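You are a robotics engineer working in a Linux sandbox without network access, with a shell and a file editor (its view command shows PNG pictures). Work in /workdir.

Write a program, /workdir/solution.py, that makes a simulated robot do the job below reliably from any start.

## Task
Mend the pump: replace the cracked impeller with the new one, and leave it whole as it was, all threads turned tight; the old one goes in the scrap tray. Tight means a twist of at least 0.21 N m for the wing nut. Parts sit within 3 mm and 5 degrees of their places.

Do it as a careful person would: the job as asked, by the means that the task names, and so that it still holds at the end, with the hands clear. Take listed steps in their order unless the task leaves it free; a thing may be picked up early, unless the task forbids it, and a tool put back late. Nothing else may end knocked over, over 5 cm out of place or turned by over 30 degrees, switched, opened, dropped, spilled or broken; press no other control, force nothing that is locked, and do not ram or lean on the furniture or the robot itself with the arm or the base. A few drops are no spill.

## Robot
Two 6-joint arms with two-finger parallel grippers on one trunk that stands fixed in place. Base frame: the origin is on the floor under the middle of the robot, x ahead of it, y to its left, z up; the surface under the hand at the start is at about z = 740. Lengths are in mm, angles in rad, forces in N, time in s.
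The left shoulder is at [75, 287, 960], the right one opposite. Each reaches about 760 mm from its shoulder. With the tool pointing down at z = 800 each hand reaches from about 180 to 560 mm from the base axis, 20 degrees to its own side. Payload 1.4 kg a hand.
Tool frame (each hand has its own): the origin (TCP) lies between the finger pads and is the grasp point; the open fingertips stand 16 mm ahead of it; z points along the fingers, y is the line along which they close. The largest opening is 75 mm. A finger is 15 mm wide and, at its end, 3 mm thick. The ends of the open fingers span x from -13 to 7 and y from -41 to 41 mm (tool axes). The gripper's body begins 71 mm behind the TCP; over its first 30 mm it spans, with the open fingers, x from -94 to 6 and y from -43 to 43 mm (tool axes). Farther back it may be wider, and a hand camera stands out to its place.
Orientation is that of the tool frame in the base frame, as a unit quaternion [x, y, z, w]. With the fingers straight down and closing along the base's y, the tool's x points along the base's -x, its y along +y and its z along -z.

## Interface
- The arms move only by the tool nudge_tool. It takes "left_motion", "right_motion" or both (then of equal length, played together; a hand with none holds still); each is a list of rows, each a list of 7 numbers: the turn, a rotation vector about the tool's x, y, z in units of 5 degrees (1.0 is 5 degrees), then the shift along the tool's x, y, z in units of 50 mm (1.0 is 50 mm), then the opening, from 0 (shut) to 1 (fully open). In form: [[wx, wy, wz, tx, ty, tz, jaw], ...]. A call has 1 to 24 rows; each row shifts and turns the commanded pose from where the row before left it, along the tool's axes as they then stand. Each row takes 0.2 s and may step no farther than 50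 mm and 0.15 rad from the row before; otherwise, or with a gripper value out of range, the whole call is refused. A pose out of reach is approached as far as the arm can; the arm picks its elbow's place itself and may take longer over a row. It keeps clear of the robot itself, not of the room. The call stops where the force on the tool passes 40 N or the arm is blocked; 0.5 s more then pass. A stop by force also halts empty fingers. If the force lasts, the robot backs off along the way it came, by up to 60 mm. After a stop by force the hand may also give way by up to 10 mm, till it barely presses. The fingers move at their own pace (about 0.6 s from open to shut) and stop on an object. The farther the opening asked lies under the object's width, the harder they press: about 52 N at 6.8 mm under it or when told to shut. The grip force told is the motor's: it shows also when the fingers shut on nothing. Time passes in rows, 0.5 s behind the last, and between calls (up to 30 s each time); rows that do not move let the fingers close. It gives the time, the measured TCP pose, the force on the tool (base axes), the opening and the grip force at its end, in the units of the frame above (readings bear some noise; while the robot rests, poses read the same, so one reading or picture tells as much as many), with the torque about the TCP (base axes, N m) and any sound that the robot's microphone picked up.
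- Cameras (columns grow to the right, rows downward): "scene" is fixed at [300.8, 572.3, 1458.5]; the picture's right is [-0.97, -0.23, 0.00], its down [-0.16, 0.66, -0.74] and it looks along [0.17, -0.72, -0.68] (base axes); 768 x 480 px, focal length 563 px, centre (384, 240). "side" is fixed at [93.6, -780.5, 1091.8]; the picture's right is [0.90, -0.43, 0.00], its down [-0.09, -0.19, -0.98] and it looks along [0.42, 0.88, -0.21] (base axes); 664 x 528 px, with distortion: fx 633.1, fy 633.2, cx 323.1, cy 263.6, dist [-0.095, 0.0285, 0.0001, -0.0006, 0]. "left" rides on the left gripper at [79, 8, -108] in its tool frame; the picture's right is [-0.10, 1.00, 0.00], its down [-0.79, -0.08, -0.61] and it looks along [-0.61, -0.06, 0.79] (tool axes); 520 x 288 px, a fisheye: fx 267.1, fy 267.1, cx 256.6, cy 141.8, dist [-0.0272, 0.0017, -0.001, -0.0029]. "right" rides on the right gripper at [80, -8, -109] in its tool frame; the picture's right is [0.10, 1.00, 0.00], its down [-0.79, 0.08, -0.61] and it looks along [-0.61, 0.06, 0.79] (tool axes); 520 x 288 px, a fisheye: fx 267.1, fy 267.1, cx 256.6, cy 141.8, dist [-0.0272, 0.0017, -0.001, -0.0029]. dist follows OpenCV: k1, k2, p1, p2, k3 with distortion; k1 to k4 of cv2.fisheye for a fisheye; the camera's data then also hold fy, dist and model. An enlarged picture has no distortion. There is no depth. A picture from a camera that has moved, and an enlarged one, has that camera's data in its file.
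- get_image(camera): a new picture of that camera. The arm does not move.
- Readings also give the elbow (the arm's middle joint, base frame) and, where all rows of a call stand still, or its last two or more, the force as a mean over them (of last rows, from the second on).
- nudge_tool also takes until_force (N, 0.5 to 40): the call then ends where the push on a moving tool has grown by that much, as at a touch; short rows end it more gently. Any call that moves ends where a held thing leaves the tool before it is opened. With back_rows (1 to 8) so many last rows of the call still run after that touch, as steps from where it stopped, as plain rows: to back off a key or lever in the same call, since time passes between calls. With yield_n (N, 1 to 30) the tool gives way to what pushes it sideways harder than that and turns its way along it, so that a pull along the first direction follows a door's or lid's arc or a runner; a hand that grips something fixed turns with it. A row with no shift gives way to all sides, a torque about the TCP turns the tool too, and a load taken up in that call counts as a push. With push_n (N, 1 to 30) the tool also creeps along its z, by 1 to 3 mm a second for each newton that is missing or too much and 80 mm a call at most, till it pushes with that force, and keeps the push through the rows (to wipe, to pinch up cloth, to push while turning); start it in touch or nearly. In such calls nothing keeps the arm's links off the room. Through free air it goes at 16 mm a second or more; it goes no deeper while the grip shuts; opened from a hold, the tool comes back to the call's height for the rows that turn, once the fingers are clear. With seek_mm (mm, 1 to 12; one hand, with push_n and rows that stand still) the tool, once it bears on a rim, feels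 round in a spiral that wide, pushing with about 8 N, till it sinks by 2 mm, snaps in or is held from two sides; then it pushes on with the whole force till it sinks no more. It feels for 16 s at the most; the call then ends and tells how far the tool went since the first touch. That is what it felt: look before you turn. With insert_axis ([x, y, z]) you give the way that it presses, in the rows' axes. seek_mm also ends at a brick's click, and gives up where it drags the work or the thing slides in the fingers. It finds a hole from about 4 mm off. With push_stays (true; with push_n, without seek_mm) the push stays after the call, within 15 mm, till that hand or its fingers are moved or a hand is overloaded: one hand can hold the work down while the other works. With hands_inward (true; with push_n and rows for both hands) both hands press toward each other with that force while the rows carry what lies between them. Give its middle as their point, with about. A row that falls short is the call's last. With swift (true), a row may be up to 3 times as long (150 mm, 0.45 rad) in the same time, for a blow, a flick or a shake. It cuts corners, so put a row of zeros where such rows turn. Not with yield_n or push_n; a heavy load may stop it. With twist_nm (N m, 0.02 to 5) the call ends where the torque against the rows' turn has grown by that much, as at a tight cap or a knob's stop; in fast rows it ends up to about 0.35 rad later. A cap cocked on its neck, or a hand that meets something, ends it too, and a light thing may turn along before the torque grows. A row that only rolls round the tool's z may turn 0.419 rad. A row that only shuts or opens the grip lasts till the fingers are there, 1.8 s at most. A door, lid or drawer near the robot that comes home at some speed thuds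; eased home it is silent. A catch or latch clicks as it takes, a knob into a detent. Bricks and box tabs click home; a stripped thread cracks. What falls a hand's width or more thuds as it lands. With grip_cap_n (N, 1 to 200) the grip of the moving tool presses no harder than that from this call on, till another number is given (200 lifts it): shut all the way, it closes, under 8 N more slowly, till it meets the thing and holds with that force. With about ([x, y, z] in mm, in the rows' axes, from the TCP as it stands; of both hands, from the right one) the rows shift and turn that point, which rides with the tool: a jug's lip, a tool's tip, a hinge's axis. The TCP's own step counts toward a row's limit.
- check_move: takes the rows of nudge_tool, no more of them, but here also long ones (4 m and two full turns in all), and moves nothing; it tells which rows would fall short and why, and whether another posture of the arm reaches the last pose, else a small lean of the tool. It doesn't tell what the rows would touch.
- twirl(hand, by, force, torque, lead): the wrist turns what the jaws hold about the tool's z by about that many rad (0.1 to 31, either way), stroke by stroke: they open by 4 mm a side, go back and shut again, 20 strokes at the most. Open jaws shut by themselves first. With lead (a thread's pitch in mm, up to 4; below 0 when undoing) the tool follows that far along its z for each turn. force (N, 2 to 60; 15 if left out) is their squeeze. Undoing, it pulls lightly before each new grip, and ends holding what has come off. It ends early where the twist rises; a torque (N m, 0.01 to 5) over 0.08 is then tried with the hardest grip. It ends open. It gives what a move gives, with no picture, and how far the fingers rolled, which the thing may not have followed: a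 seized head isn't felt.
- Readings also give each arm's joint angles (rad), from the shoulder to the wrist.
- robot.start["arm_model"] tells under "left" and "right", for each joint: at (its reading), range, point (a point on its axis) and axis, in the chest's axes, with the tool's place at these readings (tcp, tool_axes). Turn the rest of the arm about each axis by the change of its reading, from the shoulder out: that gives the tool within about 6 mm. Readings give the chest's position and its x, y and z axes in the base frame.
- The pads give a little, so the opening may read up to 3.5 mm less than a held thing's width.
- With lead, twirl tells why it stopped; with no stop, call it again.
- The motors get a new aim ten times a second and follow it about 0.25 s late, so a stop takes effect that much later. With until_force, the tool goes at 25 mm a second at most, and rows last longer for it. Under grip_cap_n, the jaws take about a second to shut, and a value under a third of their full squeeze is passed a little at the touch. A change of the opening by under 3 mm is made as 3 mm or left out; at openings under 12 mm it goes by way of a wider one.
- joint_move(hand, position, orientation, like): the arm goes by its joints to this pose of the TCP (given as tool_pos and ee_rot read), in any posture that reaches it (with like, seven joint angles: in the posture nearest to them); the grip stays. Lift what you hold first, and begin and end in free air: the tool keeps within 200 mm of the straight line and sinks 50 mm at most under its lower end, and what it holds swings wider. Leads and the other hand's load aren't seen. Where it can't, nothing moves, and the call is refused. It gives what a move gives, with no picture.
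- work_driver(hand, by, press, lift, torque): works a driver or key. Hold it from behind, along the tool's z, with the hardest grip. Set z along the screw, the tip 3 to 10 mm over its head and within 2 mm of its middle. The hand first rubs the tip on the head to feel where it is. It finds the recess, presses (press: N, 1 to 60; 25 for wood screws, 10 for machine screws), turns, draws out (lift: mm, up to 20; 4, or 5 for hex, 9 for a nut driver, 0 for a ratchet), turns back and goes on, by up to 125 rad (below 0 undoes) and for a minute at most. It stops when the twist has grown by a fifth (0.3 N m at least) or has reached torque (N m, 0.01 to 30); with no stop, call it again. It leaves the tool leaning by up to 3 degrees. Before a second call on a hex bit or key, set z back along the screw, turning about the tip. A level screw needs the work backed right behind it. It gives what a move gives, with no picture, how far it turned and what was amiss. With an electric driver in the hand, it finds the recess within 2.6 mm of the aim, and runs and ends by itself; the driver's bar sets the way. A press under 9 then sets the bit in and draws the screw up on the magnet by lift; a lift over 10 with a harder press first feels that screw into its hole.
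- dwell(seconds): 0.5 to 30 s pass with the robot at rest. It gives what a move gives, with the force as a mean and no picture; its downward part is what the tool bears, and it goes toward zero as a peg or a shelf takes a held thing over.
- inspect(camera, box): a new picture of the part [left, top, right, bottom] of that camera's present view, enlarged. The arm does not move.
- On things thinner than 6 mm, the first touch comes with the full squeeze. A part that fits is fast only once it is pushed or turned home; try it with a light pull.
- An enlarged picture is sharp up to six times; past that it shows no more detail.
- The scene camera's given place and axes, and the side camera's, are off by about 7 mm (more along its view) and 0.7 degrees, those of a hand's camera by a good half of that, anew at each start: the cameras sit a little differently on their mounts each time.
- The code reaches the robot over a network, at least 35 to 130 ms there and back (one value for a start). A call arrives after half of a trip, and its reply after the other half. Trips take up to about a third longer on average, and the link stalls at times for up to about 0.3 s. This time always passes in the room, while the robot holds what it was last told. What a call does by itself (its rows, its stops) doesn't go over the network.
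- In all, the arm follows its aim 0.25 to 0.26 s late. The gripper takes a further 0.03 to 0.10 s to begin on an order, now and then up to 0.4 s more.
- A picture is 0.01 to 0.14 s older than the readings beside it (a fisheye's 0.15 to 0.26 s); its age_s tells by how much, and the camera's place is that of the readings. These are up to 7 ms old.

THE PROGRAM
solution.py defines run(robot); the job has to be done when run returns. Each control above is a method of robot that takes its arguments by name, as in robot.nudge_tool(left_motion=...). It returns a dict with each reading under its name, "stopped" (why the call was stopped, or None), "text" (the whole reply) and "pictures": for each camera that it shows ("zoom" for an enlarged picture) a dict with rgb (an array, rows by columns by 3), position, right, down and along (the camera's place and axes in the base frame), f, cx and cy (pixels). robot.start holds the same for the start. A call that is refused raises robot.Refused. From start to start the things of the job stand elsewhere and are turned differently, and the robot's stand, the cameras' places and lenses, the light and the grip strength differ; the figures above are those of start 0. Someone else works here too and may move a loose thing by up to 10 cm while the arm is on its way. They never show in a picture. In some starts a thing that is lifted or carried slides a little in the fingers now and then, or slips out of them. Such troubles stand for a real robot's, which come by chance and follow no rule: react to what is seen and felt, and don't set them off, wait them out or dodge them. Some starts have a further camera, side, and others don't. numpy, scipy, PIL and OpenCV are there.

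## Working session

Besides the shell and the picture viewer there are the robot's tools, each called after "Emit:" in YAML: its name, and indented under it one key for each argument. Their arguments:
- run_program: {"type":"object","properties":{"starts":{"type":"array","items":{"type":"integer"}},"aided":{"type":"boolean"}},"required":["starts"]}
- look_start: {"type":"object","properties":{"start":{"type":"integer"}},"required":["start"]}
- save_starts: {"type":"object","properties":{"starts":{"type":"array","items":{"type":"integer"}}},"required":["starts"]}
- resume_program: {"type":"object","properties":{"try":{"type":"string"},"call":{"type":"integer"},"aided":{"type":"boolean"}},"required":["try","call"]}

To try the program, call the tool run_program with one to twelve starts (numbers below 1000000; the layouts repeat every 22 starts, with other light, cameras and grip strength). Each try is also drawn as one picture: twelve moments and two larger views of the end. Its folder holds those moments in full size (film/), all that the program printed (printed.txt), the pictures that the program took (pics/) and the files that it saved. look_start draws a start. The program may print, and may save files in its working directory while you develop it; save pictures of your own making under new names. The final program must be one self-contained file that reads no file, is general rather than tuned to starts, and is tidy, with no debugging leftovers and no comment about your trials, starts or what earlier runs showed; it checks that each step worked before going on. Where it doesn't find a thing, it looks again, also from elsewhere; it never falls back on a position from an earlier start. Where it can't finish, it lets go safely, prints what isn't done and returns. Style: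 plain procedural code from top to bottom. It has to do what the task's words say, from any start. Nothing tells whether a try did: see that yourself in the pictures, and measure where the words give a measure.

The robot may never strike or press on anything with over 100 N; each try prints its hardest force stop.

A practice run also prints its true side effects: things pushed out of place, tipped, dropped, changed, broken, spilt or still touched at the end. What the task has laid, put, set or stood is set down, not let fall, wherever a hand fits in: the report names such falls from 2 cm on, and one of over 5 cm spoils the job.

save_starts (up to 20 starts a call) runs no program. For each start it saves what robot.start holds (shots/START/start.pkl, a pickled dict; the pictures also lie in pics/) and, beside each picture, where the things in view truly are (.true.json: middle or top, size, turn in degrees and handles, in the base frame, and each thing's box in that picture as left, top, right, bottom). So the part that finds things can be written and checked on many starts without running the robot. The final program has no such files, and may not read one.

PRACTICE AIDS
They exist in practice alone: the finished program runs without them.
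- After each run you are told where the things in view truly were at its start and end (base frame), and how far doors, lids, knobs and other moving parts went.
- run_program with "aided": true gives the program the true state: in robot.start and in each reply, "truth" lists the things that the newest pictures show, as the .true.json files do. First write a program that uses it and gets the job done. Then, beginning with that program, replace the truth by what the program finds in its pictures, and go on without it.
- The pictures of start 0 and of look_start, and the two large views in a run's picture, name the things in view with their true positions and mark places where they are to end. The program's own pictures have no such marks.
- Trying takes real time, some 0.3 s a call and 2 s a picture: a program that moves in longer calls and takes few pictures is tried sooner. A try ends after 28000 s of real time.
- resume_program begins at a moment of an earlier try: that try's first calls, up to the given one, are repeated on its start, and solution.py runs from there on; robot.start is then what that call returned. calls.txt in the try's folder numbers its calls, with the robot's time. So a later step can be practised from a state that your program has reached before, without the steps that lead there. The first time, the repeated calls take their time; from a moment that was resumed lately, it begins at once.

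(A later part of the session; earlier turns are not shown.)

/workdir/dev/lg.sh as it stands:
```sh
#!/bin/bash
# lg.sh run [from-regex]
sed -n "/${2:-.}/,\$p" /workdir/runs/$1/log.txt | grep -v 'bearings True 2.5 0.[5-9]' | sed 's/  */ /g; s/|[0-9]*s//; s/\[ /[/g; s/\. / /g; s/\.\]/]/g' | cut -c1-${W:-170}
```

Emit:
run_program:
  starts: [108,122,131,132,134,123,124,125,126,127,128,129]
  aided: true

```text
start 108: the program ran to its end; ended at 1186 s after 841 calls; force stops 0; side effects: none; picture: runs/037_start108/film.png
truly, at the start (base frame, mm): new impeller middle [438.0, 171.0, 774.0], turned -41.0 degrees; pump cover middle [455.0, 0.0, 843.0], turned -90.0 degrees; wing nut middle [455.0, 58.0, 846.0], turned -90.0 degrees; wing nut middle [455.0, -58.0, 846.0], turned -90.0 degrees; scrap tray top [525.0, -230.0, 756.0], turned -90.0 degrees; pump body middle [455.0, 0.0, 801.0], turned -90.0 degrees; pump work board middle [455.0, 0.0, 750.0], turned -90.0 degrees; scrap tray middle [525.0, -230.0, 764.0], turned -90.0 degrees
truly, at the end (base frame, mm): new impeller middle [455.0, 0.0, 824.0], turned -30.0 degrees; pump cover middle [455.0, -1.0, 843.0], turned -90.0 degrees; wing nut middle [455.0, 58.0, 846.0], turned 174.0 degrees; wing nut middle [455.0, -58.0, 847.0], turned -72.0 degrees; cracked impeller middle [525.0, -227.0, 778.0], turned -90.0 degrees; scrap tray top [525.0, -230.0, 756.0], turned -90.0 degrees; pump body middle [455.0, 0.0, 801.0], turned -90.0 degrees; pump work board middle [455.0, 0.0, 750.0], turned -90.0 degrees; scrap tray middle [525.0, -230.0, 764.0], turned -90.0 degrees; pump leaflet middle [781.0, -26.0, 873.0], turned -86.0 degrees
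Mishap: the new impeller has not gone home.
Mishap: the new impeller has not gone home.
Mishap: the cover slipped out of the fingers.

start 122: the program ran to its end; ended at 966 s after 737 calls; force stops 0; side effects: none; picture: runs/037_start122/film.png
truly, at the start (base frame, mm): new impeller middle [436.0, 183.0, 774.0], turned -125.0 degrees; pump cover middle [455.0, -50.0, 843.0], turned -90.0 degrees; wing nut middle [455.0, 8.0, 846.0], turned -90.0 degrees; wing nut middle [455.0, -108.0, 846.0], turned -90.0 degrees; scrap tray top [525.0, -280.0, 756.0], turned -90.0 degrees; pump body middle [455.0, -50.0, 801.0], turned -90.0 degrees; pump work board middle [455.0, -50.0, 750.0], turned -90.0 degrees; scrap tray middle [525.0, -280.0, 764.0], turned -90.0 degrees
truly, at the end (base frame, mm): new impeller middle [455.0, -50.0, 824.0], turned -150.0 degrees; pump cover middle [455.0, -51.0, 843.0], turned -90.0 degrees; wing nut middle [455.0, 8.0, 846.0], turned -107.0 degrees; wing nut middle [455.0, -108.0, 847.0], turned -72.0 degrees; cracked impeller middle [525.0, -279.0, 778.0], turned -90.0 degrees; scrap tray top [525.0, -280.0, 756.0], turned -90.0 degrees; scrap tray middle [525.0, -280.0, 764.0], turned -90.0 degrees; pump body middle [455.0, -50.0, 801.0], turned -90.0 degrees; pump work board middle [455.0, -50.0, 750.0], turned -90.0 degrees

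start 131: the program ran to its end; ended at 974 s after 757 calls; force stops 0; side effects: none; picture: runs/037_start131/film.png
truly, at the start (base frame, mm): new impeller middle [398.0, 93.0, 774.0], turned -139.0 degrees; pump cover middle [455.0, -100.0, 843.0], turned -90.0 degrees; wing nut middle [455.0, -42.0, 846.0], turned -90.0 degrees; wing nut middle [455.0, -158.0, 846.0], turned -90.0 degrees; scrap tray top [525.0, -330.0, 756.0], turned -90.0 degrees; pump body middle [455.0, -100.0, 801.0], turned -90.0 degrees; pump work board middle [455.0, -100.0, 750.0], turned -90.0 degrees; scrap tray middle [525.0, -330.0, 764.0], turned -90.0 degrees
truly, at the end (base frame, mm): new impeller middle [455.0, -100.0, 824.0], turned -150.0 degrees; pump cover middle [455.0, -100.0, 843.0], turned -90.0 degrees; wing nut middle [455.0, -42.0, 846.0], turned 78.0 degrees; wing nut middle [455.0, -158.0, 847.0], turned -72.0 degrees; cracked impeller middle [525.0, -328.0, 778.0], turned -90.0 degrees; scrap tray top [525.0, -330.0, 756.0], turned -90.0 degrees; scrap tray middle [525.0, -330.0, 764.0], turned -90.0 degrees; pump body middle [455.0, -100.0, 801.0], turned -90.0 degrees; pump work board middle [455.0, -100.0, 750.0], turned -90.0 degrees

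start 132: the program ran to its end; ended at 1058 s after 795 calls; force stops 0; side effects: none; picture: runs/037_start132/film.png
truly, at the start (base frame, mm): new impeller middle [436.0, 197.0, 774.0], turned -101.0 degrees; pump cover middle [455.0, -50.0, 843.0], turned -90.0 degrees; wing nut middle [455.0, 8.0, 846.0], turned -90.0 degrees; wing nut middle [455.0, -108.0, 846.0], turned -90.0 degrees; scrap tray top [525.0, -280.0, 756.0], turned -90.0 degrees; pump body middle [455.0, -50.0, 801.0], turned -90.0 degrees; pump work board middle [455.0, -50.0, 750.0], turned -90.0 degrees; scrap tray middle [525.0, -280.0, 764.0], turned -90.0 degrees
truly, at the end (base frame, mm): new impeller middle [455.0, -50.0, 824.0], turned -90.0 degrees; pump cover middle [456.0, -51.0, 843.0], turned -90.0 degrees; wing nut middle [455.0, 8.0, 846.0], turned -43.0 degrees; wing nut middle [455.0, -108.0, 847.0], turned -77.0 degrees; cracked impeller middle [525.0, -279.0, 778.0], turned -90.0 degrees; scrap tray top [525.0, -280.0, 756.0], turned -90.0 degrees; scrap tray middle [525.0, -280.0, 764.0], turned -90.0 degrees; pump body middle [455.0, -50.0, 801.0], turned -90.0 degrees; pump work board middle [455.0, -50.0, 750.0], turned -90.0 degrees
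Mishap: the cover is not where it was.

start 134: the program ran to its end; ended at 952 s after 731 calls; force stops 0; side effects: none; picture: runs/037_start134/film.png
truly, at the start (base frame, mm): new impeller middle [462.0, 127.0, 774.0], turned -135.0 degrees; pump cover middle [455.0, -100.0, 843.0], turned -90.0 degrees; wing nut middle [455.0, -42.0, 846.0], turned -90.0 degrees; wing nut middle [455.0, -158.0, 846.0], turned -90.0 degrees; scrap tray top [525.0, -330.0, 756.0], turned -90.0 degrees; pump body middle [455.0, -100.0, 801.0], turned -90.0 degrees; scrap tray middle [525.0, -330.0, 764.0], turned -90.0 degrees; pump work board middle [455.0, -100.0, 750.0], turned -90.0 degrees
truly, at the end (base frame, mm): new impeller middle [455.0, -100.0, 824.0], turned -150.0 degrees; pump cover middle [455.0, -100.0, 843.0], turned -90.0 degrees; wing nut middle [455.0, -42.0, 846.0], turned -106.0 degrees; wing nut middle [455.0, -158.0, 847.0], turned -72.0 degrees; cracked impeller middle [524.0, -329.0, 778.0], turned -90.0 degrees; scrap tray top [525.0, -330.0, 756.0], turned -90.0 degrees; scrap tray middle [525.0, -330.0, 764.0], turned -90.0 degrees; pump body middle [455.0, -100.0, 801.0], turned -90.0 degrees; pump work board middle [455.0, -100.0, 750.0], turned -90.0 degrees

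start 123: the program ran to its end; ended at 1031 s after 779 calls; force stops 0; side effects: none; picture: runs/037_start123/film.png
truly, at the start (base frame, mm): new impeller middle [381.0, 194.0, 774.0], turned 148.0 degrees; pump cover middle [405.0, 50.0, 843.0], turned -90.0 degrees; wing nut middle [405.0, 108.0, 846.0], turned -90.0 degrees; wing nut middle [405.0, -8.0, 846.0], turned -90.0 degrees; scrap tray top [475.0, -180.0, 756.0], turned -90.0 degrees; pump body middle [405.0, 50.0, 801.0], turned -90.0 degrees; pump work board middle [405.0, 50.0, 750.0], turned -90.0 degrees; scrap tray middle [475.0, -180.0, 764.0], turned -90.0 degrees
truly, at the end (base frame, mm): new impeller middle [405.0, 50.0, 824.0], turned 150.0 degrees; pump cover middle [405.0, 51.0, 843.0], turned -90.0 degrees; wing nut middle [405.0, 108.0, 846.0], turned -2.0 degrees; wing nut middle [405.0, -8.0, 847.0], turned -55.0 degrees; cracked impeller middle [473.0, -178.0, 778.0], turned -90.0 degrees; scrap tray top [475.0, -180.0, 756.0], turned -90.0 degrees; scrap tray middle [475.0, -180.0, 764.0], turned -90.0 degrees; pump body middle [405.0, 50.0, 801.0], turned -90.0 degrees; pump work board middle [405.0, 50.0, 750.0], turned -90.0 degrees
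Mishap: the old impeller slipped out of the fingers.

start 124: the program ran to its end; ended at 1480 s after 997 calls; force stops 0; side effects: none; picture: runs/037_start124/film.png
truly, at the start (base frame, mm): new impeller middle [491.0, 291.0, 774.0], turned -116.0 degrees; pump cover middle [505.0, 100.0, 843.0], turned -90.0 degrees; wing nut middle [505.0, 158.0, 846.0], turned -90.0 degrees; wing nut middle [505.0, 42.0, 846.0], turned -90.0 degrees; scrap tray top [575.0, -130.0, 756.0], turned -90.0 degrees; pump body middle [505.0, 100.0, 801.0], turned -90.0 degrees; pump work board middle [505.0, 100.0, 750.0], turned -90.0 degrees; scrap tray middle [575.0, -130.0, 764.0], turned -90.0 degrees
truly, at the end (base frame, mm): new impeller middle [508.0, 96.0, 824.0], turned -148.0 degrees; pump cover middle [507.0, 96.0, 843.0], turned -87.0 degrees; wing nut middle [505.0, 154.0, 846.0], turned 16.0 degrees; wing nut middle [511.0, 38.0, 847.0], turned -132.0 degrees; cracked impeller middle [574.0, -134.0, 778.0], turned -90.0 degrees; scrap tray top [575.0, -130.0, 756.0], turned -90.0 degrees; pump body middle [508.0, 96.0, 801.0], turned -87.0 degrees; pump work board middle [505.0, 100.0, 750.0], turned -90.0 degrees; scrap tray middle [575.0, -130.0, 764.0], turned -90.0 degrees; pump leaflet middle [839.0, 18.0, 873.0], turned -82.0 degrees; lamp work board middle [500.0, 100.0, 516.0], turned -90.0 degrees; lamp hood middle [417.0, -189.0, 533.0], turned -65.0 degrees
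Mishap: the fingers did not close on the old impeller.
Mishap: the tray is not where it was.
Mishap: the right nut is not tight on the cover.

start 125: the program ran to its end; ended at 992 s after 786 calls; force stops 0; side effects: none; picture: runs/037_start125/film.png
truly, at the start (base frame, mm): new impeller middle [419.0, 34.0, 774.0], turned 81.0 degrees; pump cover middle [455.0, -100.0, 843.0], turned -90.0 degrees; wing nut middle [455.0, -42.0, 846.0], turned -90.0 degrees; wing nut middle [455.0, -158.0, 846.0], turned -90.0 degrees; scrap tray top [525.0, -330.0, 756.0], turned -90.0 degrees; pump body middle [455.0, -100.0, 801.0], turned -90.0 degrees; pump work board middle [455.0, -100.0, 750.0], turned -90.0 degrees; scrap tray middle [525.0, -330.0, 764.0], turned -90.0 degrees
truly, at the end (base frame, mm): new impeller middle [455.0, -100.0, 824.0], turned 90.0 degrees; pump cover middle [455.0, -100.0, 843.0], turned -90.0 degrees; wing nut middle [455.0, -42.0, 846.0], turned -108.0 degrees; wing nut middle [455.0, -158.0, 847.0], turned 110.0 degrees; cracked impeller middle [525.0, -329.0, 778.0], turned -90.0 degrees; scrap tray top [525.0, -330.0, 756.0], turned -90.0 degrees; scrap tray middle [525.0, -330.0, 764.0], turned -90.0 degrees; pump body middle [455.0, -100.0, 801.0], turned -90.0 degrees; pump work board middle [455.0, -100.0, 750.0], turned -90.0 degrees

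start 126: the program ran to its end; ended at 930 s after 712 calls; force stops 0; side effects: none; picture: runs/037_start126/film.png
truly, at the start (base frame, mm): new impeller middle [407.0, 134.0, 774.0], turned 178.0 degrees; pump cover middle [405.0, -50.0, 843.0], turned -90.0 degrees; wing nut middle [405.0, 8.0, 846.0], turned -90.0 degrees; wing nut middle [405.0, -108.0, 846.0], turned -90.0 degrees; scrap tray top [475.0, -280.0, 756.0], turned -90.0 degrees; pump body middle [405.0, -50.0, 801.0], turned -90.0 degrees; pump work board middle [405.0, -50.0, 750.0], turned -90.0 degrees; scrap tray middle [475.0, -280.0, 764.0], turned -90.0 degrees
truly, at the end (base frame, mm): new impeller middle [405.0, -50.0, 824.0], turned 150.0 degrees; pump cover middle [405.0, -50.0, 843.0], turned -90.0 degrees; wing nut middle [405.0, 8.0, 846.0], turned -8.0 degrees; wing nut middle [405.0, -108.0, 847.0], turned 110.0 degrees; cracked impeller middle [473.0, -280.0, 778.0], turned -90.0 degrees; scrap tray top [475.0, -280.0, 756.0], turned -90.0 degrees; scrap tray middle [475.0, -280.0, 764.0], turned -90.0 degrees; pump body middle [405.0, -50.0, 801.0], turned -90.0 degrees; pump work board middle [405.0, -50.0, 750.0], turned -90.0 degrees

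start 127: the program ran to its end; ended at 1207 s after 867 calls; force stops 1, the hardest at 40 N; side effects: none; picture: runs/037_start127/film.png
truly, at the start (base frame, mm): new impeller middle [432.0, 250.0, 774.0], turned 43.0 degrees; pump cover middle [455.0, 0.0, 843.0], turned -90.0 degrees; wing nut middle [455.0, 58.0, 846.0], turned -90.0 degrees; wing nut middle [455.0, -58.0, 846.0], turned -90.0 degrees; scrap tray top [525.0, -230.0, 756.0], turned -90.0 degrees; pump body middle [455.0, 0.0, 801.0], turned -90.0 degrees; pump work board middle [455.0, 0.0, 750.0], turned -90.0 degrees; scrap tray middle [525.0, -230.0, 764.0], turned -90.0 degrees
truly, at the end (base frame, mm): new impeller middle [455.0, 0.0, 824.0], turned 30.0 degrees; pump cover middle [456.0, 0.0, 843.0], turned -90.0 degrees; wing nut middle [455.0, 58.0, 846.0], turned 13.0 degrees; wing nut middle [455.0, -58.0, 847.0], turned -49.0 degrees; cracked impeller middle [525.0, -229.0, 778.0], turned -90.0 degrees; scrap tray top [525.0, -230.0, 756.0], turned -90.0 degrees; scrap tray middle [525.0, -230.0, 764.0], turned -90.0 degrees
Mishap: the fingers did not close on the left nut.

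start 128: the program ran to its end; ended at 1006 s after 770 calls; force stops 0; side effects: none; picture: runs/037_start128/film.png
truly, at the start (base frame, mm): new impeller middle [511.0, 269.0, 774.0], turned 45.0 degrees; pump cover middle [455.0, 0.0, 843.0], turned -90.0 degrees; wing nut middle [455.0, 58.0, 846.0], turned -90.0 degrees; wing nut middle [455.0, -58.0, 846.0], turned -90.0 degrees; scrap tray top [525.0, -230.0, 756.0], turned -90.0 degrees; pump body middle [455.0, 0.0, 801.0], turned -90.0 degrees; pump work board middle [455.0, 0.0, 750.0], turned -90.0 degrees; scrap tray middle [525.0, -230.0, 764.0], turned -90.0 degrees
truly, at the end (base frame, mm): new impeller middle [456.0, 0.0, 824.0], turned 30.0 degrees; pump cover middle [455.0, 0.0, 843.0], turned -90.0 degrees; wing nut middle [455.0, 58.0, 846.0], turned -2.0 degrees; wing nut middle [455.0, -58.0, 847.0], turned -71.0 degrees; cracked impeller middle [524.0, -229.0, 778.0], turned -90.0 degrees; scrap tray top [525.0, -230.0, 756.0], turned -90.0 degrees; scrap tray middle [525.0, -230.0, 764.0], turned -90.0 degrees

start 129: the program ran to its end; ended at 990 s after 761 calls; force stops 0; side effects: none; picture: runs/037_start129/film.png
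truly, at the start (base frame, mm): new impeller middle [410.0, 329.0, 774.0], turned 129.0 degrees; pump cover middle [405.0, 50.0, 843.0], turned -90.0 degrees; wing nut middle [405.0, 108.0, 846.0], turned -90.0 degrees; wing nut middle [405.0, -8.0, 846.0], turned -90.0 degrees; scrap tray top [475.0, -180.0, 756.0], turned -90.0 degrees; pump body middle [405.0, 50.0, 801.0], turned -90.0 degrees; pump work board middle [405.0, 50.0, 750.0], turned -90.0 degrees; scrap tray middle [475.0, -180.0, 764.0], turned -90.0 degrees
truly, at the end (base frame, mm): new impeller middle [405.0, 50.0, 824.0], turned 150.0 degrees; pump cover middle [405.0, 50.0, 843.0], turned -90.0 degrees; wing nut middle [405.0, 108.0, 846.0], turned 25.0 degrees; wing nut middle [405.0, -8.0, 846.0], turned 112.0 degrees; cracked impeller middle [474.0, -182.0, 778.0], turned -90.0 degrees; scrap tray top [475.0, -180.0, 756.0], turned -90.0 degrees; scrap tray middle [475.0, -180.0, 764.0], turned -90.0 degrees; pump body middle [405.0, 50.0, 801.0], turned -90.0 degrees; pump work board middle [405.0, 50.0, 750.0], turned -90.0 degrees
```

```bash
cd /workdir; for s in 108 124 127; do echo "--- $s"; grep -E '==|!!' runs/037_start$s/log.txt | cut -c1-220; done
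```

```text
--- 108
#46|75s == survey [('tray', '[  70.1 -230.8  752. ] yaw -0.8 tilt 0.0', ('true', (array([  70., -230.,  764.]), -90.0, 0, [752.0, 777.0]))), ('new impeller', '[-17.2 173.1 752. ] yaw -11.4 tilt 0.0', ('true', (array([-17
#173|378s == done take_off left nut t None
#283|627s == done take_off right nut t None
#310|675s == done take_off cover t None
#343|754s == done scrap old impeller t None
#386|878s == entered [  4.6  -2.3 819.8] yaw 0.1 tilt 1.0
#391|887s == PRINT Mishap: the new impeller has not gone home.
#391|887s == free hands
#398|920s == comb new impeller [  0.3   0.2 826.5] yaw -60.1 tilt 5.6 ('true', (array([  2.,  -1., 848.]), -30.0, 5, [824.0, 873.0]))
#441|1054s == entered [  0.4   0.  800.8] yaw -60.0 tilt 0.3
#446|1061s == PRINT Mishap: the new impeller has not gone home.
#446|1061s == free hands
#473|1103s == survey [('tray', '[  68.7 -233.   753.8] yaw -0.2 tilt 0.2', ('true', (array([  70., -230.,  764.]), -90.0, 0, [752.0, 777.0]))), ('new impeller', '[ -0.3  -0.4 804.2] yaw -59.4 tilt 0.5', ('true', (array([
#482|1186s == comb new impeller False False
#484|1195s == done put_on new impeller t None
#495|1216s !! play the cover slipped out of the fingers
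#495|1216s == PRINT Mishap: the cover slipped out of the fingers.
#495|1216s == free hands
#503|1232s == comb cover [ -91.5 -282.   752. ] yaw 155.6 tilt 0.0 ('true', (array([ -90., -280.,  763.]), -115.0, 0, [752.0, 775.0]))
#526|1285s == entered [ -1.4   0.1 831.9] yaw 180.0 tilt 0.1
#531|1295s == done put_on cover t None
#556|1347s == entered [ -0.9  58.3 842.1] yaw -40.0 tilt 0.3
#675|1640s == done screw_on left nut t None
#700|1694s == entered [ -0.7 -58.6 842.1] yaw 20.0 tilt 0.2
#841|2049s == done screw_on right nut t None
    if DEV['mishaps'] == 4: raise Abort()
#841|2049s == aborted
--- 124
#45|73s == survey [('tray', '[  70.6 -234.5  752. ] yaw -0.1 tilt 0.0', ('true', (array([  70., -230.,  764.]), -90.0, 0, [752.0, 777.0]))), ('new impeller', '[-13.6 194.2 752. ] yaw 33.8 tilt 0.0', ('true', (array([-14.
#171|360s == done take_off left nut t None
#335|737s == done take_off right nut t None
#359|783s == done take_off cover t None
#376|818s !! pinch the fingers did not close on the old impeller
#376|818s == PRINT Mishap: the fingers did not close on the old impeller.
#376|818s == free hands
#394|921s == comb old impeller False False
#446|1098s == PRINT Mishap: the tray is not where it was.
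#446|1098s == free hands
#484|1164s == survey [('tray', '[  74.6 -235.7  752. ] yaw 89.8 tilt 0.0', ('true', (array([  67., -226.,  764.]), -90.0, 0, [752.0, 777.0]))), ('new impeller', '[-13.6 194.2 752. ] yaw 33.8 tilt 0.0', ('true', (array([-
#496|1187s == comb old impeller [ -86.9 -309.9  752. ] yaw -17.6 tilt 0.0 ('true', (array([ -79., -311.,  774.]), -107.0, 0, [752.0, 796.0]))
#521|1241s == done scrap old impeller t None
#558|1338s == entered [  1.2   0.3 801.5] yaw 0.0 tilt 0.4
#563|1347s == done put_on new impeller t None
#588|1400s == entered [ -0.5   1.  832.3] yaw 0.0 tilt 0.2
#593|1407s == done put_on cover t None
#616|1455s == entered [ -0.2  58.9 842. ] yaw 160.1 tilt 0.1
#765|1810s == done screw_on left nut t None
#788|1857s == entered [  0.4 -58.8 840.8] yaw -40.0 tilt 0.1
#963|2279s !! do_up the right nut is not tight on the cover
#963|2279s == PRINT Mishap: the right nut is not tight on the cover.
#963|2279s == free hands
#975|2397s == comb right nut False False
#997|2448s == done screw_on right nut t None
    if DEV['mishaps'] == 4: raise Abort()
#997|2448s == aborted
--- 127
#48|78s == survey [('tray', '[  72.5 -232.7  752. ] yaw 178.7 tilt 0.0', ('true', (array([  70., -230.,  764.]), -90.0, 0, [752.0, 777.0]))), ('new impeller', '[-22.9 252.3 752. ] yaw 12.5 tilt 0.0', ('true', (array([-23
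#176|382s == done take_off left nut t None
#286|619s == done take_off right nut t None
#316|684s == done take_off cover t None
#355|784s == done scrap old impeller t None
#396|918s == entered [  0.8  -1.1 801.7] yaw -0.0 tilt 0.6
#401|925s == done put_on new impeller t None
#428|983s == entered [ -0.1   0.2 832. ] yaw 0.2 tilt 0.3
#433|992s == done put_on cover t None
#456|1044s == entered [ -0.3  58.3 842.6] yaw 160.2 tilt 0.1
#564|1317s !! pinch the fingers did not close on the left nut
#564|1317s == PRINT Mishap: the fingers did not close on the left nut.
#564|1317s == free hands
#576|1441s == comb left nut False False
#639|1640s == done screw_on left nut t None
#664|1694s == entered [ -2.4 -59.  842.5] yaw 40.0 tilt 0.3
#862|2206s == done screw_on right nut t None
#862|2206s == free hands
#867|2215s == end 1206.4
```

```bash
cd /workdir; W=200 dev/lg.sh 037_start108 'done scrap' | sed -n '1,150p'
```

```text
#343 == done scrap old impeller t None
#343 checkpoint 343
#343 way new impeller left [-3.2 1.9 49.2] yaw -30.0 tilt 15.0
#345 travel right [-203.9 -362.4 993.5] yaw -0.5 tilt 0.5 err [1.8 0.6 3.5] 31.8
#347 travel left [-21.6 177 858.1] yaw -41.4 tilt 14.7 err [-1.5 1.4 1.9] 31.8
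#349 spot new impeller True 1 0.75 [-17.7 173.7 753.2] yaw -11.1 tilt 0.4 [-0.4 0.6 1.2 0.4 0 0.4] ('true', (array([-17., 171., 774]), -41.0, 0, [752.0, 796.0]))
#352 spot new impeller True 1 0.76 [-17.9 173.7 753.3] yaw -11.0 tilt 0.6 [-0.2 0 0.1 0.2 0.1 0.1] ('true', (array([-17., 171., 774]), -41.0, 0, [752.0, 796.0]))
#358 pinch new impeller [-19 174.2 801.8] yaw -41.1 tilt 15.1 F [-0.8 0.11 0.1 ] T [-0.03 -0.02 0.02] gap 10.5 57.1
#360 travel left [-2 0.4 915 ] yaw -30.3 tilt 15.6 err [-0.7 -0.4 2.3] 10.5
#363 examine True 0.22 13.3 22 0.71 [0.6 -0.8 858.8] yaw 0.0 tilt 2.6 [1.2 -0.7 -6.7 -1.3 -2.5 0.1] ('true', (array([0., 0., 881]), -30.0, 3, [857.0, 904.0]))
#364 carry err [1 -0.4 0.1] trim [0.8 -1.7 -1.7]
#365 carry err [-0.3 -0.3 -0 ] trim [0.9 -1.6 -1.7]
#366 bear 0 [0.4 -0.4 832.5] yaw 0.1 tilt 0.3 F [-5 4 -1] 17.1
#368 examine True 0.0 17.1 22 0.69 [0.8 -0.5 832.4] yaw 0.1 tilt 0.3 [-0.1 -0.3 -0.3 -0 0.5 -0.1] ('true', (array([0., 0., 855]), -30.0, 0, [833.0, 877.0]))
#368 miss [0.68 -0.61]
#369 bear 2 [0.5 -0.9 828.4] yaw 0.1 tilt 0.3 F [-6 4 -0] 17.1
#370 bear 2 [1.5 -0.3 828.7] yaw 0.1 tilt 0.3 F [3 -4 4] 17.1
#371 bear 6 [3.4 -2.3 825.6] yaw -0.0 tilt 0.9 F [2 -2 6] 17.1
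#372 bear 6 [4.1 -3 824.8] yaw 0.1 tilt 1.1 F [2 -1 7] 17.1
#373 bear 1 [3.9 -4 825.3] yaw -0.1 tilt 1.0 F [-2 0 0] 17.1
#375 bear 2 [4 -3.4 825.2] yaw 0.0 tilt 1.0 F [-4 3 1] 16.4
#376 bear 6 [4 -2.8 824.2] yaw 0.1 tilt 1.0 F [-1 1 5] 16.4
#377 bear 10 [4 -2.8 822.6] yaw 0.1 tilt 0.9 F [-3 1 9] 16.4
#378 bear 14 [3.3 -3 821.5] yaw -0.0 tilt 1.1 F [-1 2 13] 16.4
#379 bear 18 [3.3 -2.5 820.6] yaw -0.0 tilt 1.0 F [-3 2 17] 16.4
#380 bear 22 [1.9 -1.6 818.8] yaw -0.0 tilt 0.4 F [-0 0 23] 16.4
#381 bear 26 [1 -1.3 817.2] yaw -0.0 tilt 0.4 F [-4 2 25] 16.4
#382 bear 30 [-0.1 -0.1 811.9] yaw -0.0 tilt 0.1 F [1 -1 30] 16.4
#383 bear 30 [-0.3 -0.4 811.5] yaw -0.0 tilt 0.1 F [0 -1 32] 16.4
#384 bear 34 [-0.5 0 808.4] yaw -0.0 tilt 0.1 F [-3 3 32] 16.4
#385 bear 34 [-0.9 -0.1 806.7] yaw -0.0 tilt 0.1 F [-5 4 32] 16.4
#386 bear 1 [4.6 -2.3 819.8] yaw 0.1 tilt 1.0 F [3 -4 6] 16.4
#386 == entered [4.6 -2.3 819.8] yaw 0.1 tilt 1.0
#389 let go [3.8 -1.3 912.6] yaw -29.8 tilt 14.4 F [-2.39 2.12 -1.5 ] T [-0.03 0.01 -0.03] gap 32.5 0.0
#391 spot new impeller False 1 0.11 [1.4 -0.7 810.7] yaw -2.2 tilt 1.8 [1.4 -0.7 8.7 1 1.5 -2.2] ('true', (array([2., -1., 848]), -30.0, 5, [824.0, 873.0]))
#391 == PRINT Mishap: the new impeller has not gone home.
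#391 == free hands
#393 travel left [-201.1 377.8 989.5] yaw -0.4 tilt 0.2 err [-0.4 0.8 -0.5] 32.5
#395 travel right [-90 -63.7 964.8] yaw 35.8 tilt 16.1 err [-0.7 0.5 -0.2] 74.5
#396 bearings True 4 0.47 [1.17 1.21 -2.46 0.63 -0.47 0.44]
#397 anyhow [106 84 764] (1.3, '[84.3 80.8 756.5] yaw -55.4 tilt 84.9')
#398 anyhow [-24 -13 844] (17.1, '[0.3 0.2 826.5] yaw -60.1 tilt 5.6')
#398 plausible new impeller True -0.89
#398 plausible new impeller True -0.89
#398 plausible new impeller True -0.89
#398 plausible new impeller True -0.89
#398 == comb new impeller [0.3 0.2 826.5] yaw -60.1 tilt 5.6 ('true', (array([2., -1., 848]), -30.0, 5, [824.0, 873.0]))
#400 recognise r 29 [0 0] 0.32 [-0 -2.5 828.7] yaw -3.8 tilt 2.1
#400 way new impeller right [-0 -3.7 49.2] yaw 90.0 tilt 15.0
#402 travel right [0.5 -4.8 927.4] yaw 29.8 tilt 11.6 err [-1 -1.3 -3.3] 31.8
#404 spot new impeller True 1 0.58 [0.4 0.5 825.6] yaw -59.9 tilt 5.2 [0.1 0.3 -0.9 0.3 -0.6 0.2] ('true', (array([2., -1., 848]), -30.0, 5, [824.0, 873.0]))
#407 spot new impeller True 1 0.61 [0.6 0.8 825.4] yaw -59.8 tilt 5.2 [0.2 0.2 -0.2 0.2 -0 0 ] ('true', (array([2., -1., 848]), -30.0, 5, [824.0, 873.0]))
#413 pinch new impeller [1.5 -3.4 874.7] yaw 30.0 tilt 13.4 F [-3.11 -1.78 -0.1 ] T [-0.01 -0.05 -0.01] gap 16.8 57.4
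#414 bear -2 [1.1 0.9 826.7] yaw -59.8 tilt 0.4 F [1 0 -2] 16.8
#415 bear -5 [1.8 1.2 828 ] yaw -59.8 tilt 0.3 F [4 3 -4] 16.8
#416 bear -8 [1.6 0.7 830.9] yaw -59.8 tilt 0.2 F [3 3 -10] 16.8
#417 bear -11 [16.9 13.1 877.8] yaw -59.8 tilt 6.3 F [0 0 0] 16.8
#419 travel right [-3 -1.9 914.2] yaw 30.2 tilt 15.2 err [0.1 -0.1 0.6] 16.8
#422 examine True 0.0 17.1 22 0.56 [-0.8 -0.3 865.1] yaw -60.1 tilt 0.7 [-0.9 0 -0 -0.1 0.7 -0.1] ('true', (array([-1., -1., 888]), -30.0, 0, [865.0, 910.0]))
#423 carry err [-1.7 -1.6 -4.7] trim [2 -0.6 2.8]
#424 carry err [-0.5 -0.7 -2.1] trim [2.2 -0.3 3.9]
#425 bear 0 [0.9 0.2 832.5] yaw -60.0 tilt 0.2 F [-2 -2 1] 17.1
#427 examine True 0.0 17.1 22 0.58 [0.5 -0 832.3] yaw -60.0 tilt 0.3 [-0.1 -0.3 -0 -0.4 0.2 0 ] ('true', (array([0., 0., 855]), -30.0, 1, [832.0, 877.0]))
#427 miss [0.65 -0.27]
#428 bear 2 [-0.1 0 831.3] yaw -60.2 tilt 0.2 F [-5 -3 0] 17.1
#429 bear 6 [0.1 -0.4 827.4] yaw -60.2 tilt 0.1 F [-3 -0 3] 17.1
#430 bear 6 [0.9 0.7 825.4] yaw -60.2 tilt 0.3 F [-2 -1 5] 17.1
#431 bear 1 [1 0.8 826.6] yaw -60.2 tilt 0.3 F [-1 -1 -1] 17.1
#433 bear 2 [1.2 0.9 826.6] yaw -60.2 tilt 0.5 F [2 1 2] 16.8
#434 bear 6 [1.1 0.5 825.4] yaw -60.1 tilt 0.3 F [-1 -1 4] 16.8
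#435 bear 10 [0.6 0.4 820.7] yaw -60.0 tilt 0.2 F [-1 0 9] 16.8
#436 bear 10 [0.4 1 818.7] yaw -59.9 tilt 0.3 F [-3 -2 8] 16.8
#437 bear 14 [-0.4 0.4 808.9] yaw -59.9 tilt 0.0 F [1 0 11] 16.8
#438 bear 14 [-0.3 -0.1 800.9] yaw -60.0 tilt 0.2 F [0 1 11] 16.8
#439 bear 14 [0.1 -1.1 798.3] yaw -60.2 tilt 0.1 F [-2 -0 11] 16.8
#440 bear 18 [-1.1 -0.1 797 ] yaw -60.0 tilt 0.2 F [-4 -2 15] 16.8
#441 bear 1 [0.4 0 800.8] yaw -60.0 tilt 0.3 F [-3 -3 -2] 16.8
#441 == entered [0.4 0 800.8] yaw -60.0 tilt 0.3
#444 let go [-0.8 -1.6 889.9] yaw 30.3 tilt 17.2 F [3 0.48 1 ] T [-0.05 0.05 -0.03] gap 31.8 0.0
#446 spot new impeller True 1 0.57 [-0.3 -0.4 804.2] yaw -59.4 tilt 0.5 [-0.3 -0.4 2.2 0.5 -0.2 0.6] ('true', (array([0., 0., 824]), -30.0, 0, [802.0, 846.0]))
#446 == PRINT Mishap: the new impeller has not gone home.
#446 == free hands
#451 travel right [-204.1 -362.9 988.7] yaw -0.3 tilt 0.2 err [1.6 0 -1.3] 44.8
#453 travel left [-86 67.1 962.9] yaw -37.4 tilt 15.6 err [1.3 0.1 -2.1] 74.9
#454 recognise r 95 [0 0] 0.58 [-0.9 -0.5 750.6] yaw 0.2 tilt 0.1
#454 recognise r 95 [-102 -237] 0.19 [-92.1 -279.2 753.3] yaw 72.4 tilt 1.2
#454 recognise r 95 [-60 -42] 0.59 [-1 -0.4 750.8] yaw 0.2 tilt 0.1
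#455 bearings True 8 0.5 [0.63 -0.91 -2.85 -0.5 -0.88 -0 ]
#457 travel left [-86.4 67.4 964.4] yaw -37.4 tilt 16.0 err [0.9 0.4 -0.6] 74.9
#458 bearings True 4 0.57 [-1.03 -0.23 1.89 0.02 0.08 0.18]
#460 travel left [-103.9 228.8 966.1] yaw -15.0 tilt 16.3 err [0.9 0.3 1.1] 74.9
#461 bearings True 4 0.56 [1.92 -1.22 -2.77 0.38 0.19 0.21]
#463 travel left [-201.1 376 989.4] yaw -0.5 tilt 0.5 err [-0.4 -1 -0.6] 74.9
#465 travel right [-91 -65.9 963.7] yaw 35.7 tilt 15.6 err [-1.8 -1.6 -1.3] 74.9
#466 recognise r 95 [0 0] 0.47 [-1 -2 753] yaw -0.4 tilt 1.3
#466 recognise r 95 [-9 -5] 0.5 [0.9 0.2 749.6] yaw -0.0 tilt 0.4
#467 bearings True 8 0.61 [0.2 -0.79 0.07 0.03 0.08 -0.13]
#469 travel right [-88.9 -63.6 964.9] yaw 35.5 tilt 16.1 err [0.3 0.7 -0.1] 74.9
#470 bearings True 4 0.51 [0.3 -0.77 -0.46 0.51 -1 0.03]
#472 travel right [-109.7 -226.4 964.9] yaw 12.8 tilt 16.0 err [-1.1 -2.1 -0.1] 74.9
#473 bearings False 4 0.44 [-0.03 -0.83 1.82 -1.12 0.76 -0.19]
#473 == survey [('tray', '[68.7 -233 753.8] yaw -0.2 tilt 0.2', ('true', (array([70., -230., 764]), -90.0, 0, [752.0, 777.0]))), ('new impeller', '[-0.3 -0.4 804.2] yaw -59.4 tilt 0.5', ('true', (arra
#473 checkpoint s473
#475 travel right [-89.3 -65 964.8] yaw 35.5 tilt 16.0 err [0.3 -0.4 -0.2] 74.9
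#476 bearings True 4 0.52 [0.58 2.01 -3.12 0.92 -0.36 0.59]
#477 anyhow [-18 -0 844] (15.6, '[-2.5 -2.2 805.9] yaw -119.6 tilt 0.7')
#477 plausible new impeller False 0.17
#477 plausible new impeller False 0.08
#477 plausible new impeller False 0.16
#477 plausible new impeller False 0.18
#477 plausible new impeller False 0.14
#477 plausible new impeller False 0.19
#477 plausible new impeller False 0.19
#477 plausible new impeller False 0.2
#477 plausible new impeller False 0.16
#477 plausible new impeller False 0.18
#477 plausible new impeller False 0.18
#477 plausible new impeller False 0.13
#477 plausible new impeller False 0.18
#477 plausible new impeller False 0.21
#478 anyhow [-76 21 764] (1.2, '[-52.8 24.4 788.4] yaw 151.3 tilt 72.1')
#479 anyhow [-21 -57 773] (0.9, '[6.2 -90.3 797.3] yaw 86.1 tilt 80.0')
#480 anyhow [46 -164 764] (2.0, '[44.9 -199.3 794.5] yaw 112.2 tilt 83.5')
#481 anyhow [103 -192 768] (3.3, '[70.7 -195.2 761.1] yaw 18.3 tilt 46.1')
#482 anyhow [103 -279 768] (5.1, '[59.6 -254.1 754.4] yaw -130.1 tilt 62.4')
#482 == comb new impeller False False
#484 recognise r 29 [0 0] 0.62 [-0.6 -0.5 803.1] yaw 0.1 tilt 0.3
#484 == done put_on new impeller t None
#484 checkpoint 484
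#484 way cover right [-3.2 -1.9 22.2] yaw 30.0 tilt 15.0
#486 travel right [-97.8 -285.8 833.3] yaw 1.1 tilt 14.1 err [-0.1 -0 1.1] 44.8
#488 bearings True 2.5 0.46 [1.04 0.12 -0.51 0.33 -0.04 0.04]
#488 spot cover True 1 0.67 [-93.6 -284.7 753.7] yaw -29.2 tilt 1.0 [0.7 1 -1.3 0.1 0.2 -0.3] ('true', (array([-90., -281., 763]), -119.0, 0, [752.0, 775.0]))
#491 bearings True 2.5 0.47 [1.26 3.81 -0.24 -0.08 -0.07 -0.4 ]
#491 spot cover True 1 0.63 [-94.3 -285.7 753.7] yaw -29.0 tilt 1.0 [-0.8 -1 -0 0.1 -0 0.2] ('true', (array([-90., -281., 763]), -119.0, 0, [752.0, 775.0]))
#494 pinch cover [-97.3 -285.8 776.9] yaw 1.0 tilt 13.9 F [0.1 -0.6 1.5] T [0.1 0.07 0.01] gap 30.4 57.1
#495 nudge_tool right 19 t 725.9 [370.3, -281.5, 874.0] F [2.4, 0.1, -2.4] T [-0.01, -0.05, -0.04] gap 0.0 38.7 ['stopped in row 5 (right hand): the held thing left the tool; the commanded pose is now
#495 !! play the cover slipped out of the fingers
#495 [-90.9 -286.1 873.8] yaw 1.0 tilt 15.5 F [2.4 0.08 -2.4 ] T [-0.01 -0.05 -0.04] gap 0.0 38.7
#495 == PRINT Mishap: the cover slipped out of the fingers.
#495 == free hands
#501 travel right [-172.3 -286.9 967.7] yaw 1.1 tilt 14.0 err [3 0.5 2.7] 74.9
#502 bearings True 4 0.44 [-0.94 -1.5 3.5 -1.12 0.68 -0 ]
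#503 anyhow [-104 -281 775] (13.3, '[-89.1 -281.8 748.1] yaw 155.6 tilt 0.6')
#503 plausible cover True 0.91
#503 plausible cover True 0.91
#503 == comb cover [-91.5 -282 752 ] yaw 155.6 tilt 0.0 ('true', (array([-90., -280., 763]), -115.0, 0, [752.0, 775.0]))
#503 way cover right [3.2 1.9 22.2] yaw -150.0 tilt 15.0
#505 travel right [-96 -282.1 829 ] yaw 5.4 tilt 15.1 err [-0.8 0.3 -0.3] 44.8
#507 spot cover True 1 0.67 [-92.3 -283.9 752.4] yaw 154.8 tilt 0.1 [-0.8 -1.9 0.4 -0.1 -0 -0.8] ('true', (array([-90., -280., 763]), -115.0, 0, [752.0, 775.0]))
```

```bash
cd /workdir; W=200 dev/lg.sh 037_start124 'done take_off cover' | sed -n '1,130p'
```

```text
#359 == done take_off cover t None
#359 checkpoint 359
#359 way old impeller right [-4.9 -2.8 47.6] yaw 30.0 tilt 35.0
#361 travel left [-247.1 295.4 988.7] yaw 0.4 tilt 0.5 err [2.1 -0.4 -1.3] 45.2
#363 travel right [-5.4 -3.2 910.9] yaw 29.8 tilt 35.3 err [-0.5 -0.4 6.4] 31.9
#365 spot old impeller True 1 0.7 [-0.4 -0.3 803 ] yaw 1.8 tilt 0.2 [-0.4 -0.3 1 0.1 -0.2 1.8] ('true', (array([0., 0., 824]), -87.0, 0, [802.0, 846.0]))
#368 spot old impeller True 1 0.72 [-0.3 -0.3 802.1] yaw 1.2 tilt 0.1 [0.1 0.1 -0.9 -0.1 0.1 -0.6] ('true', (array([0., 0., 824]), -87.0, 0, [802.0, 846.0]))
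#376 !! pinch the fingers did not close on the old impeller
#376 [-6.1 -1.4 848.8] yaw 31.4 tilt 35.1 F [-0.9 -0.11 -0.4 ] T [0.04 -0.07 -0.02] gap 22.9 51.6
#376 == PRINT Mishap: the fingers did not close on the old impeller.
#376 == free hands
#381 travel right [-49.5 -268.3 968.7] yaw 15.2 tilt 17.9 err [-0.5 -1.1 3.7] 74.8
#382 bearings True 4 0.57 [2.28 0.67 -5.04 -0.24 0.09 1.53]
#383 recognise r 78 [71 -222] 0.66 [77.3 -234.9 748.6] yaw 89.8 tilt 0.4
#383 plausible tray True 0.87
#385 travel right [-244 -443.5 992.6] yaw 0.3 tilt 0.5 err [-0.3 0.6 2.6] 74.8
#387 travel left [-98.2 48.7 963.8] yaw -26.6 tilt 15.5 err [0.4 -0.3 -1.2] 75.1
#388 bearings True 4 0.7 [2.19 -4.48 -0.46 -0.41 0.34 1.86]
#389 anyhow [-12 15 841] (20.5, '[-1.2 1.1 804.6] yaw -117.9 tilt 0.6')
#389 plausible old impeller False 0.3
#389 plausible old impeller False 0.29
#389 plausible old impeller False 0.29
#389 plausible old impeller False 0.29
#389 plausible old impeller False 0.29
#389 plausible old impeller False 0.29
#389 plausible old impeller False 0.29
#389 plausible old impeller False 0.29
#389 plausible old impeller False 0.29
#389 plausible old impeller False 0.29
#389 plausible old impeller False 0.29
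#389 plausible old impeller False 0.29
#389 plausible old impeller False 0.29
#389 plausible old impeller False 0.3
#389 plausible old impeller False 0.3
#389 plausible old impeller False 0.29
#389 plausible old impeller False 0.29
#390 anyhow [8 94 772] (3.2, '[4.9 59.3 789 ] yaw 88.7 tilt 87.8')
#391 anyhow [-4 -230 764] (2.0, '[12 -180.5 808 ] yaw 124.7 tilt 54.0')
#392 anyhow [-79 38 764] (2.5, '[-49.6 8.7 800.8] yaw 163.1 tilt 66.1')
#393 anyhow [-67 -4 834] (-1.8, '[-61 -39 830.2] yaw -34.6 tilt 66.1')
#394 anyhow [-65 -91 764] (1.2, '[-122.8 -76.4 768.9] yaw -156.4 tilt 52.5')
#394 == comb old impeller False False
#396 recognise r 29 [0 0] 0.78 [0.6 -0.4 802.2] yaw 0.2 tilt 1.1
#396 way old impeller None None
#396 way old impeller left [-3.2 1.9 49.2] yaw -30.0 tilt 15.0
#398 travel left [-3 1.8 906.3] yaw -29.6 tilt 16.3 err [0.5 -0.1 -0.1] 31.6
#400 spot old impeller True 1 0.76 [0.8 -0.6 801.8] yaw 0.4 tilt 0.9 [0.1 -0.1 -0.3 0.1 0.2 0.2] ('true', (array([0., 0., 824]), -87.0, 0, [802.0, 846.0]))
#403 spot old impeller True 1 0.79 [0.7 -0.5 801.7] yaw 0.1 tilt 0.7 [-0 0 -0.1 0.2 0.2 -0.3] ('true', (array([0., 0., 824]), -87.0, 0, [802.0, 846.0]))
#406 pinch old impeller [-2.9 0.3 851.6] yaw -30.1 tilt 15.6 F [2.6 0.02 0.1 ] T [0.09 0.07 0.01] gap 16.5 52.4
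#407 bear -2 [-0.2 -1.6 802.8] yaw 0.2 tilt 0.2 F [-1 1 -5] 16.5
#408 bear -5 [-0.5 -1.8 803.5] yaw 0.1 tilt 0.2 F [1 0 -8] 16.5
#409 bear -8 [-0 -1.9 804.9] yaw 0.1 tilt 0.2 F [4 0 -10] 16.5
#410 bear -11 [-0 -2.1 805.6] yaw 0.1 tilt 0.2 F [-0 0 -15] 16.5
#411 bear -14 [0.5 -1.4 806.3] yaw 0.3 tilt 0.4 F [1 -1 -16] 16.5
#412 bear -17 [0.7 -2 807.4] yaw 0.3 tilt 0.6 F [4 -1 -18] 16.5
#413 bear -20 [0.6 -1.8 813 ] yaw 0.3 tilt 0.5 F [2 -1 -21] 16.5
#414 bear -20 [0.8 -1.8 817.9] yaw 0.2 tilt 0.3 F [5 -2 -20] 16.5
#415 bear -20 [0.2 -1.3 821.3] yaw 0.2 tilt 0.3 F [-5 3 -24] 16.5
#416 bear -20 [0.3 -2.4 829.5] yaw 0.2 tilt 0.3 F [4 -3 -19] 16.5
#417 bear -18 [0.6 -1.6 829.7] yaw 0.2 tilt 0.2 F [5 -2 -19] 16.5
#418 bear -21 [0.4 -2.2 830.8] yaw 0.2 tilt 0.3 F [5 -1 -21] 16.5
#419 bear -24 [29.3 -20.5 924.8] yaw -1.0 tilt 13.4 F [7 -3 1] 16.5
#419 parking ('right',) [-120 15 752] yaw -2.3 tilt 0.0
#421 travel left [-122.9 17.1 830.3] yaw -32.5 tilt 14.6 err [-0.4 0.5 -1.6] 16.5
#423 examine True 0.0 16.5 1 0.75 [-117.6 20.6 779.9] yaw -2.7 tilt 1.2 [1.3 1.5 -0.2 0.1 -0.4 0.3] ('true', (array([-119., 15., 802]), -90.0, 1, [779.0, 825.0]))
#424 carry err [0.4 0 -0.7] trim [1.9 0.1 -0.2]
#425 bear 0 [-119.4 16.4 750.8] yaw -2.2 tilt 0.3 F [1 -1 4] 16.5
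#428 let go [-120.9 15.7 841.2] yaw -32.7 tilt 14.8 F [1.2 0.41 1.3 ] T [0.03 0.03 0.01] gap 31.6 0.0
#430 spot old impeller True 1 0.67 [-123.4 16 752.9] yaw -2.3 tilt 0.7 [-3.7 -0.1 1.8 0 0.6 -0 ] ('true', (array([-121., 11., 774]), -90.0, 0, [752.0, 796.0]))
#430 way old impeller right [-4.9 -2.8 47.6] yaw 30.0 tilt 35.0
#432 travel left [-248.5 294.9 988.6] yaw 0.5 tilt 0.6 err [0.7 -1 -1.4] 31.6
#434 travel right [-128.1 12 856.9] yaw 27.6 tilt 34.6 err [-0.3 -1.2 1.3] 32.2
#436 spot old impeller True 1 0.61 [-122.1 15 750.7] yaw -1.7 tilt 0.3 [1.2 -1 -2.2 -0.1 -0.9 0.6] ('true', (array([-121., 11., 774]), -90.0, 0, [752.0, 796.0]))
#439 spot old impeller True 1 0.63 [-121.1 16.3 749.7] yaw -2.3 tilt 0.7 [1 1.3 -1 -0.1 -0.4 -0.6] ('true', (array([-121., 11., 774]), -90.0, 0, [752.0, 796.0]))
#442 pinch old impeller [-126.1 13.6 798.9] yaw 27.5 tilt 35.7 F [-1.1 -0.41 0.5 ] T [0.02 0 -0.02] gap 10.7 52.3
#444 travel right [68.5 -238.7 862.9] yaw 29.6 tilt 34.5 err [-1.6 -0.4 -2.3] 10.7
#446 bearings False 2.5 0.37 [9.14 -2.63 1.8 0.11 0.72 -0.22]
#446 spot tray False 1 0.11 [75.5 -235.7 752.2] yaw 89.0 tilt 0.0 [0.9 0 0.2 -0 -0 -0.8] ('true', (array([67., -226., 764]), -90.0, 0, [752.0, 777.0]))
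#446 == PRINT Mishap: the tray is not where it was.
#446 == free hands
#446 parking (None,) [-60 -300 752] yaw -18.7 tilt 0.0
#448 travel right [-68.7 -302.8 826.1] yaw 11.6 tilt 34.5 err [-3.6 -1.8 -5.1] 10.7
#450 bearings False 2.5 0.3 [3.88 -3.3 -7.69 0.43 -0.67 0.14]
#450 examine True 0.34 10.7 22 0.46 [-62.3 -301.5 776 ] yaw -18.6 tilt 0.9 [2.2 0.5 -0.8 -0.1 0.1 -0.1] ('true', (array([-77., -309., 815]), -107.0, 2, [792.0, 838.0]))
#451 carry err [0.4 0 0.7] trim [3.3 0.7 2.9]
#452 bear 0 [-60.2 -299.2 746.7] yaw -18.7 tilt 0.3 F [0 -0 -2] 10.7
#455 let go [-65.8 -298.5 837.6] yaw 11.7 tilt 35.4 F [-0 0.6 -0.9] T [0.01 -0.05 0.04] gap 31.6 0.0
#457 bearings False 2.5 0.33 [4.61 -2.26 -7.99 0.93 -1.31 0.19]
#457 spot old impeller True 1 0.51 [-68.7 -301.8 736.7] yaw -19.1 tilt 1.5 [-4.9 -2 -8.4 1.1 0.3 -0.6] ('true', (array([-79., -311., 774]), -107.0, 0, [752.0, 796.0]))
#462 travel right [-243.4 -444.1 988.8] yaw 0.2 tilt 0.2 err [0.3 0 -1.2] 44.7
#464 travel left [-99.9 47.4 964 ] yaw -26.9 tilt 15.8 err [-1.5 -1.8 -1 ] 75.1
#465 recognise r 95 [0 0] 0.73 [1.8 -2.1 750.5] yaw 0.8 tilt 0.2
#465 recognise r 95 [11 4] 0.72 [1.9 -2.2 750.2] yaw 0.7 tilt 0.3
#466 bearings True 8 0.73 [0.42 -0.6 1.08 -0.36 -0.06 0.78]
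#468 travel left [-98 49.5 965.3] yaw -26.5 tilt 15.9 err [0.3 0.3 0.3] 75.1
#469 bearings True 4 0.71 [1.86 0.35 -2.74 -0 -0.04 0.29]
#471 travel left [-112.7 207.9 963.2] yaw -2.9 tilt 15.6 err [-1.4 1.9 -1.8] 75.1
#472 bearings True 4 0.65 [2.86 -2.14 2.16 -0.73 0.01 1.09]
#474 travel left [-247.6 294.6 991.2] yaw 0.3 tilt 0.4 err [1.6 -1.2 1.2] 75.1
#476 travel right [-130.8 -111.7 963.8] yaw 40.1 tilt 22.8 err [0.5 -0.8 -1.2] 74.8
#477 recognise r 95 [0 0] 0.59 [3.5 -3.6 751.5] yaw 2.3 tilt 0.7
#477 recognise r 95 [-27 1] 0.61 [3.2 -4 751.8] yaw 2.2 tilt 0.6
#478 bearings True 8 0.66 [0.46 -4.94 2.24 -0.3 -0.42 2.18]
#480 travel right [-132.3 -109.4 966.2] yaw 40.3 tilt 23.3 err [-1.1 1.5 1.2] 74.8
#481 bearings True 4 0.59 [2.04 -0.93 -0.66 0.3 -0.57 0.89]
#483 travel right [-98.6 -241.1 965.9] yaw 21.4 tilt 16.2 err [2.2 -0.8 0.9] 74.8
#484 bearings True 4 0.59 [2.37 -0.35 -1.82 -0.74 0.06 1.34]
#484 == survey [('tray', '[74.6 -235.7 752 ] yaw 89.8 tilt 0.0', ('true', (array([67., -226., 764]), -90.0, 0, [752.0, 777.0]))), ('new impeller', '[-13.6 194.2 752 ] yaw 33.8 tilt 0.0', ('true', (arr
#484 checkpoint s484
#486 travel right [-49.1 -269.7 962.2] yaw 14.9 tilt 17.8 err [-0.6 -0.8 -2.8] 74.8
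#487 bearings True 4 0.54 [3.2 4.53 -1.83 -0.41 1.07 1.02]
#488 recognise r 78 [65 -225] 0.6 [70.6 -219.6 751.9] yaw 88.5 tilt 1.1
#490 travel right [-140.3 -272 967.2] yaw 18.9 tilt 16.2 err [-0.9 -0.7 2.2] 74.8
#491 bearings True 4 0.58 [3.63 -5.3 -4.21 -1.09 0.42 1.23]
#492 recognise r 78 [63 -219] 0.88 [65.1 -227.6 748.5] yaw -1.1 tilt 1.2
#492 plausible tray True 1.16
#494 travel right [-175.7 -322.4 966 ] yaw 11.0 tilt 16.2 err [0.9 0.5 1 ] 74.8
#495 bearings True 4 0.57 [3.05 -3.39 -2.79 -0.59 0.29 0.75]
#496 anyhow [-74 -305 764] (22.5, '[-84.2 -309.3 747.9] yaw -17.6 tilt 0.9')
#496 plausible old impeller True 0.29
#496 plausible old impeller True 0.29
#496 plausible old impeller True 0.29
#496 plausible old impeller True 0.29
#496 == comb old impeller [-86.9 -309.9 752 ] yaw -17.6 tilt 0.0 ('true', (array([-79., -311., 774]), -107.0, 0, [752.0, 796.0]))
#496 way old impeller right [-4.1 -2.4 48.5] yaw 30.0 tilt 25.0
#498 travel right [-90.5 -309.7 854.9] yaw 12.6 tilt 25.2 err [1.1 1.3 -0.6] 32.5
#500 bearings False 2.5 0.42 [2.35 -1.17 -1.74 0.45 -0.2 0.16]
#500 spot old impeller True 1 0.66 [-79.7 -304.1 745.5] yaw -18.6 tilt 1.0 [7.2 5.9 -6.5 0.8 0.7 -0.9] ('true', (array([-79., -311., 774]), -107.0, 0, [752.0, 796.0]))
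#503 bearings False 2.5 0.43 [8.71 -1.49 -2.49 0.63 0.93 0.07]
#503 spot old impeller True 1 0.67 [-77.7 -302.7 743.9] yaw -18.6 tilt 1.4 [2 1.3 -1.7 0.1 0.3 -0 ] ('true', (array([-79., -311., 774]), -107.0, 0, [752.0, 796.0]))
```

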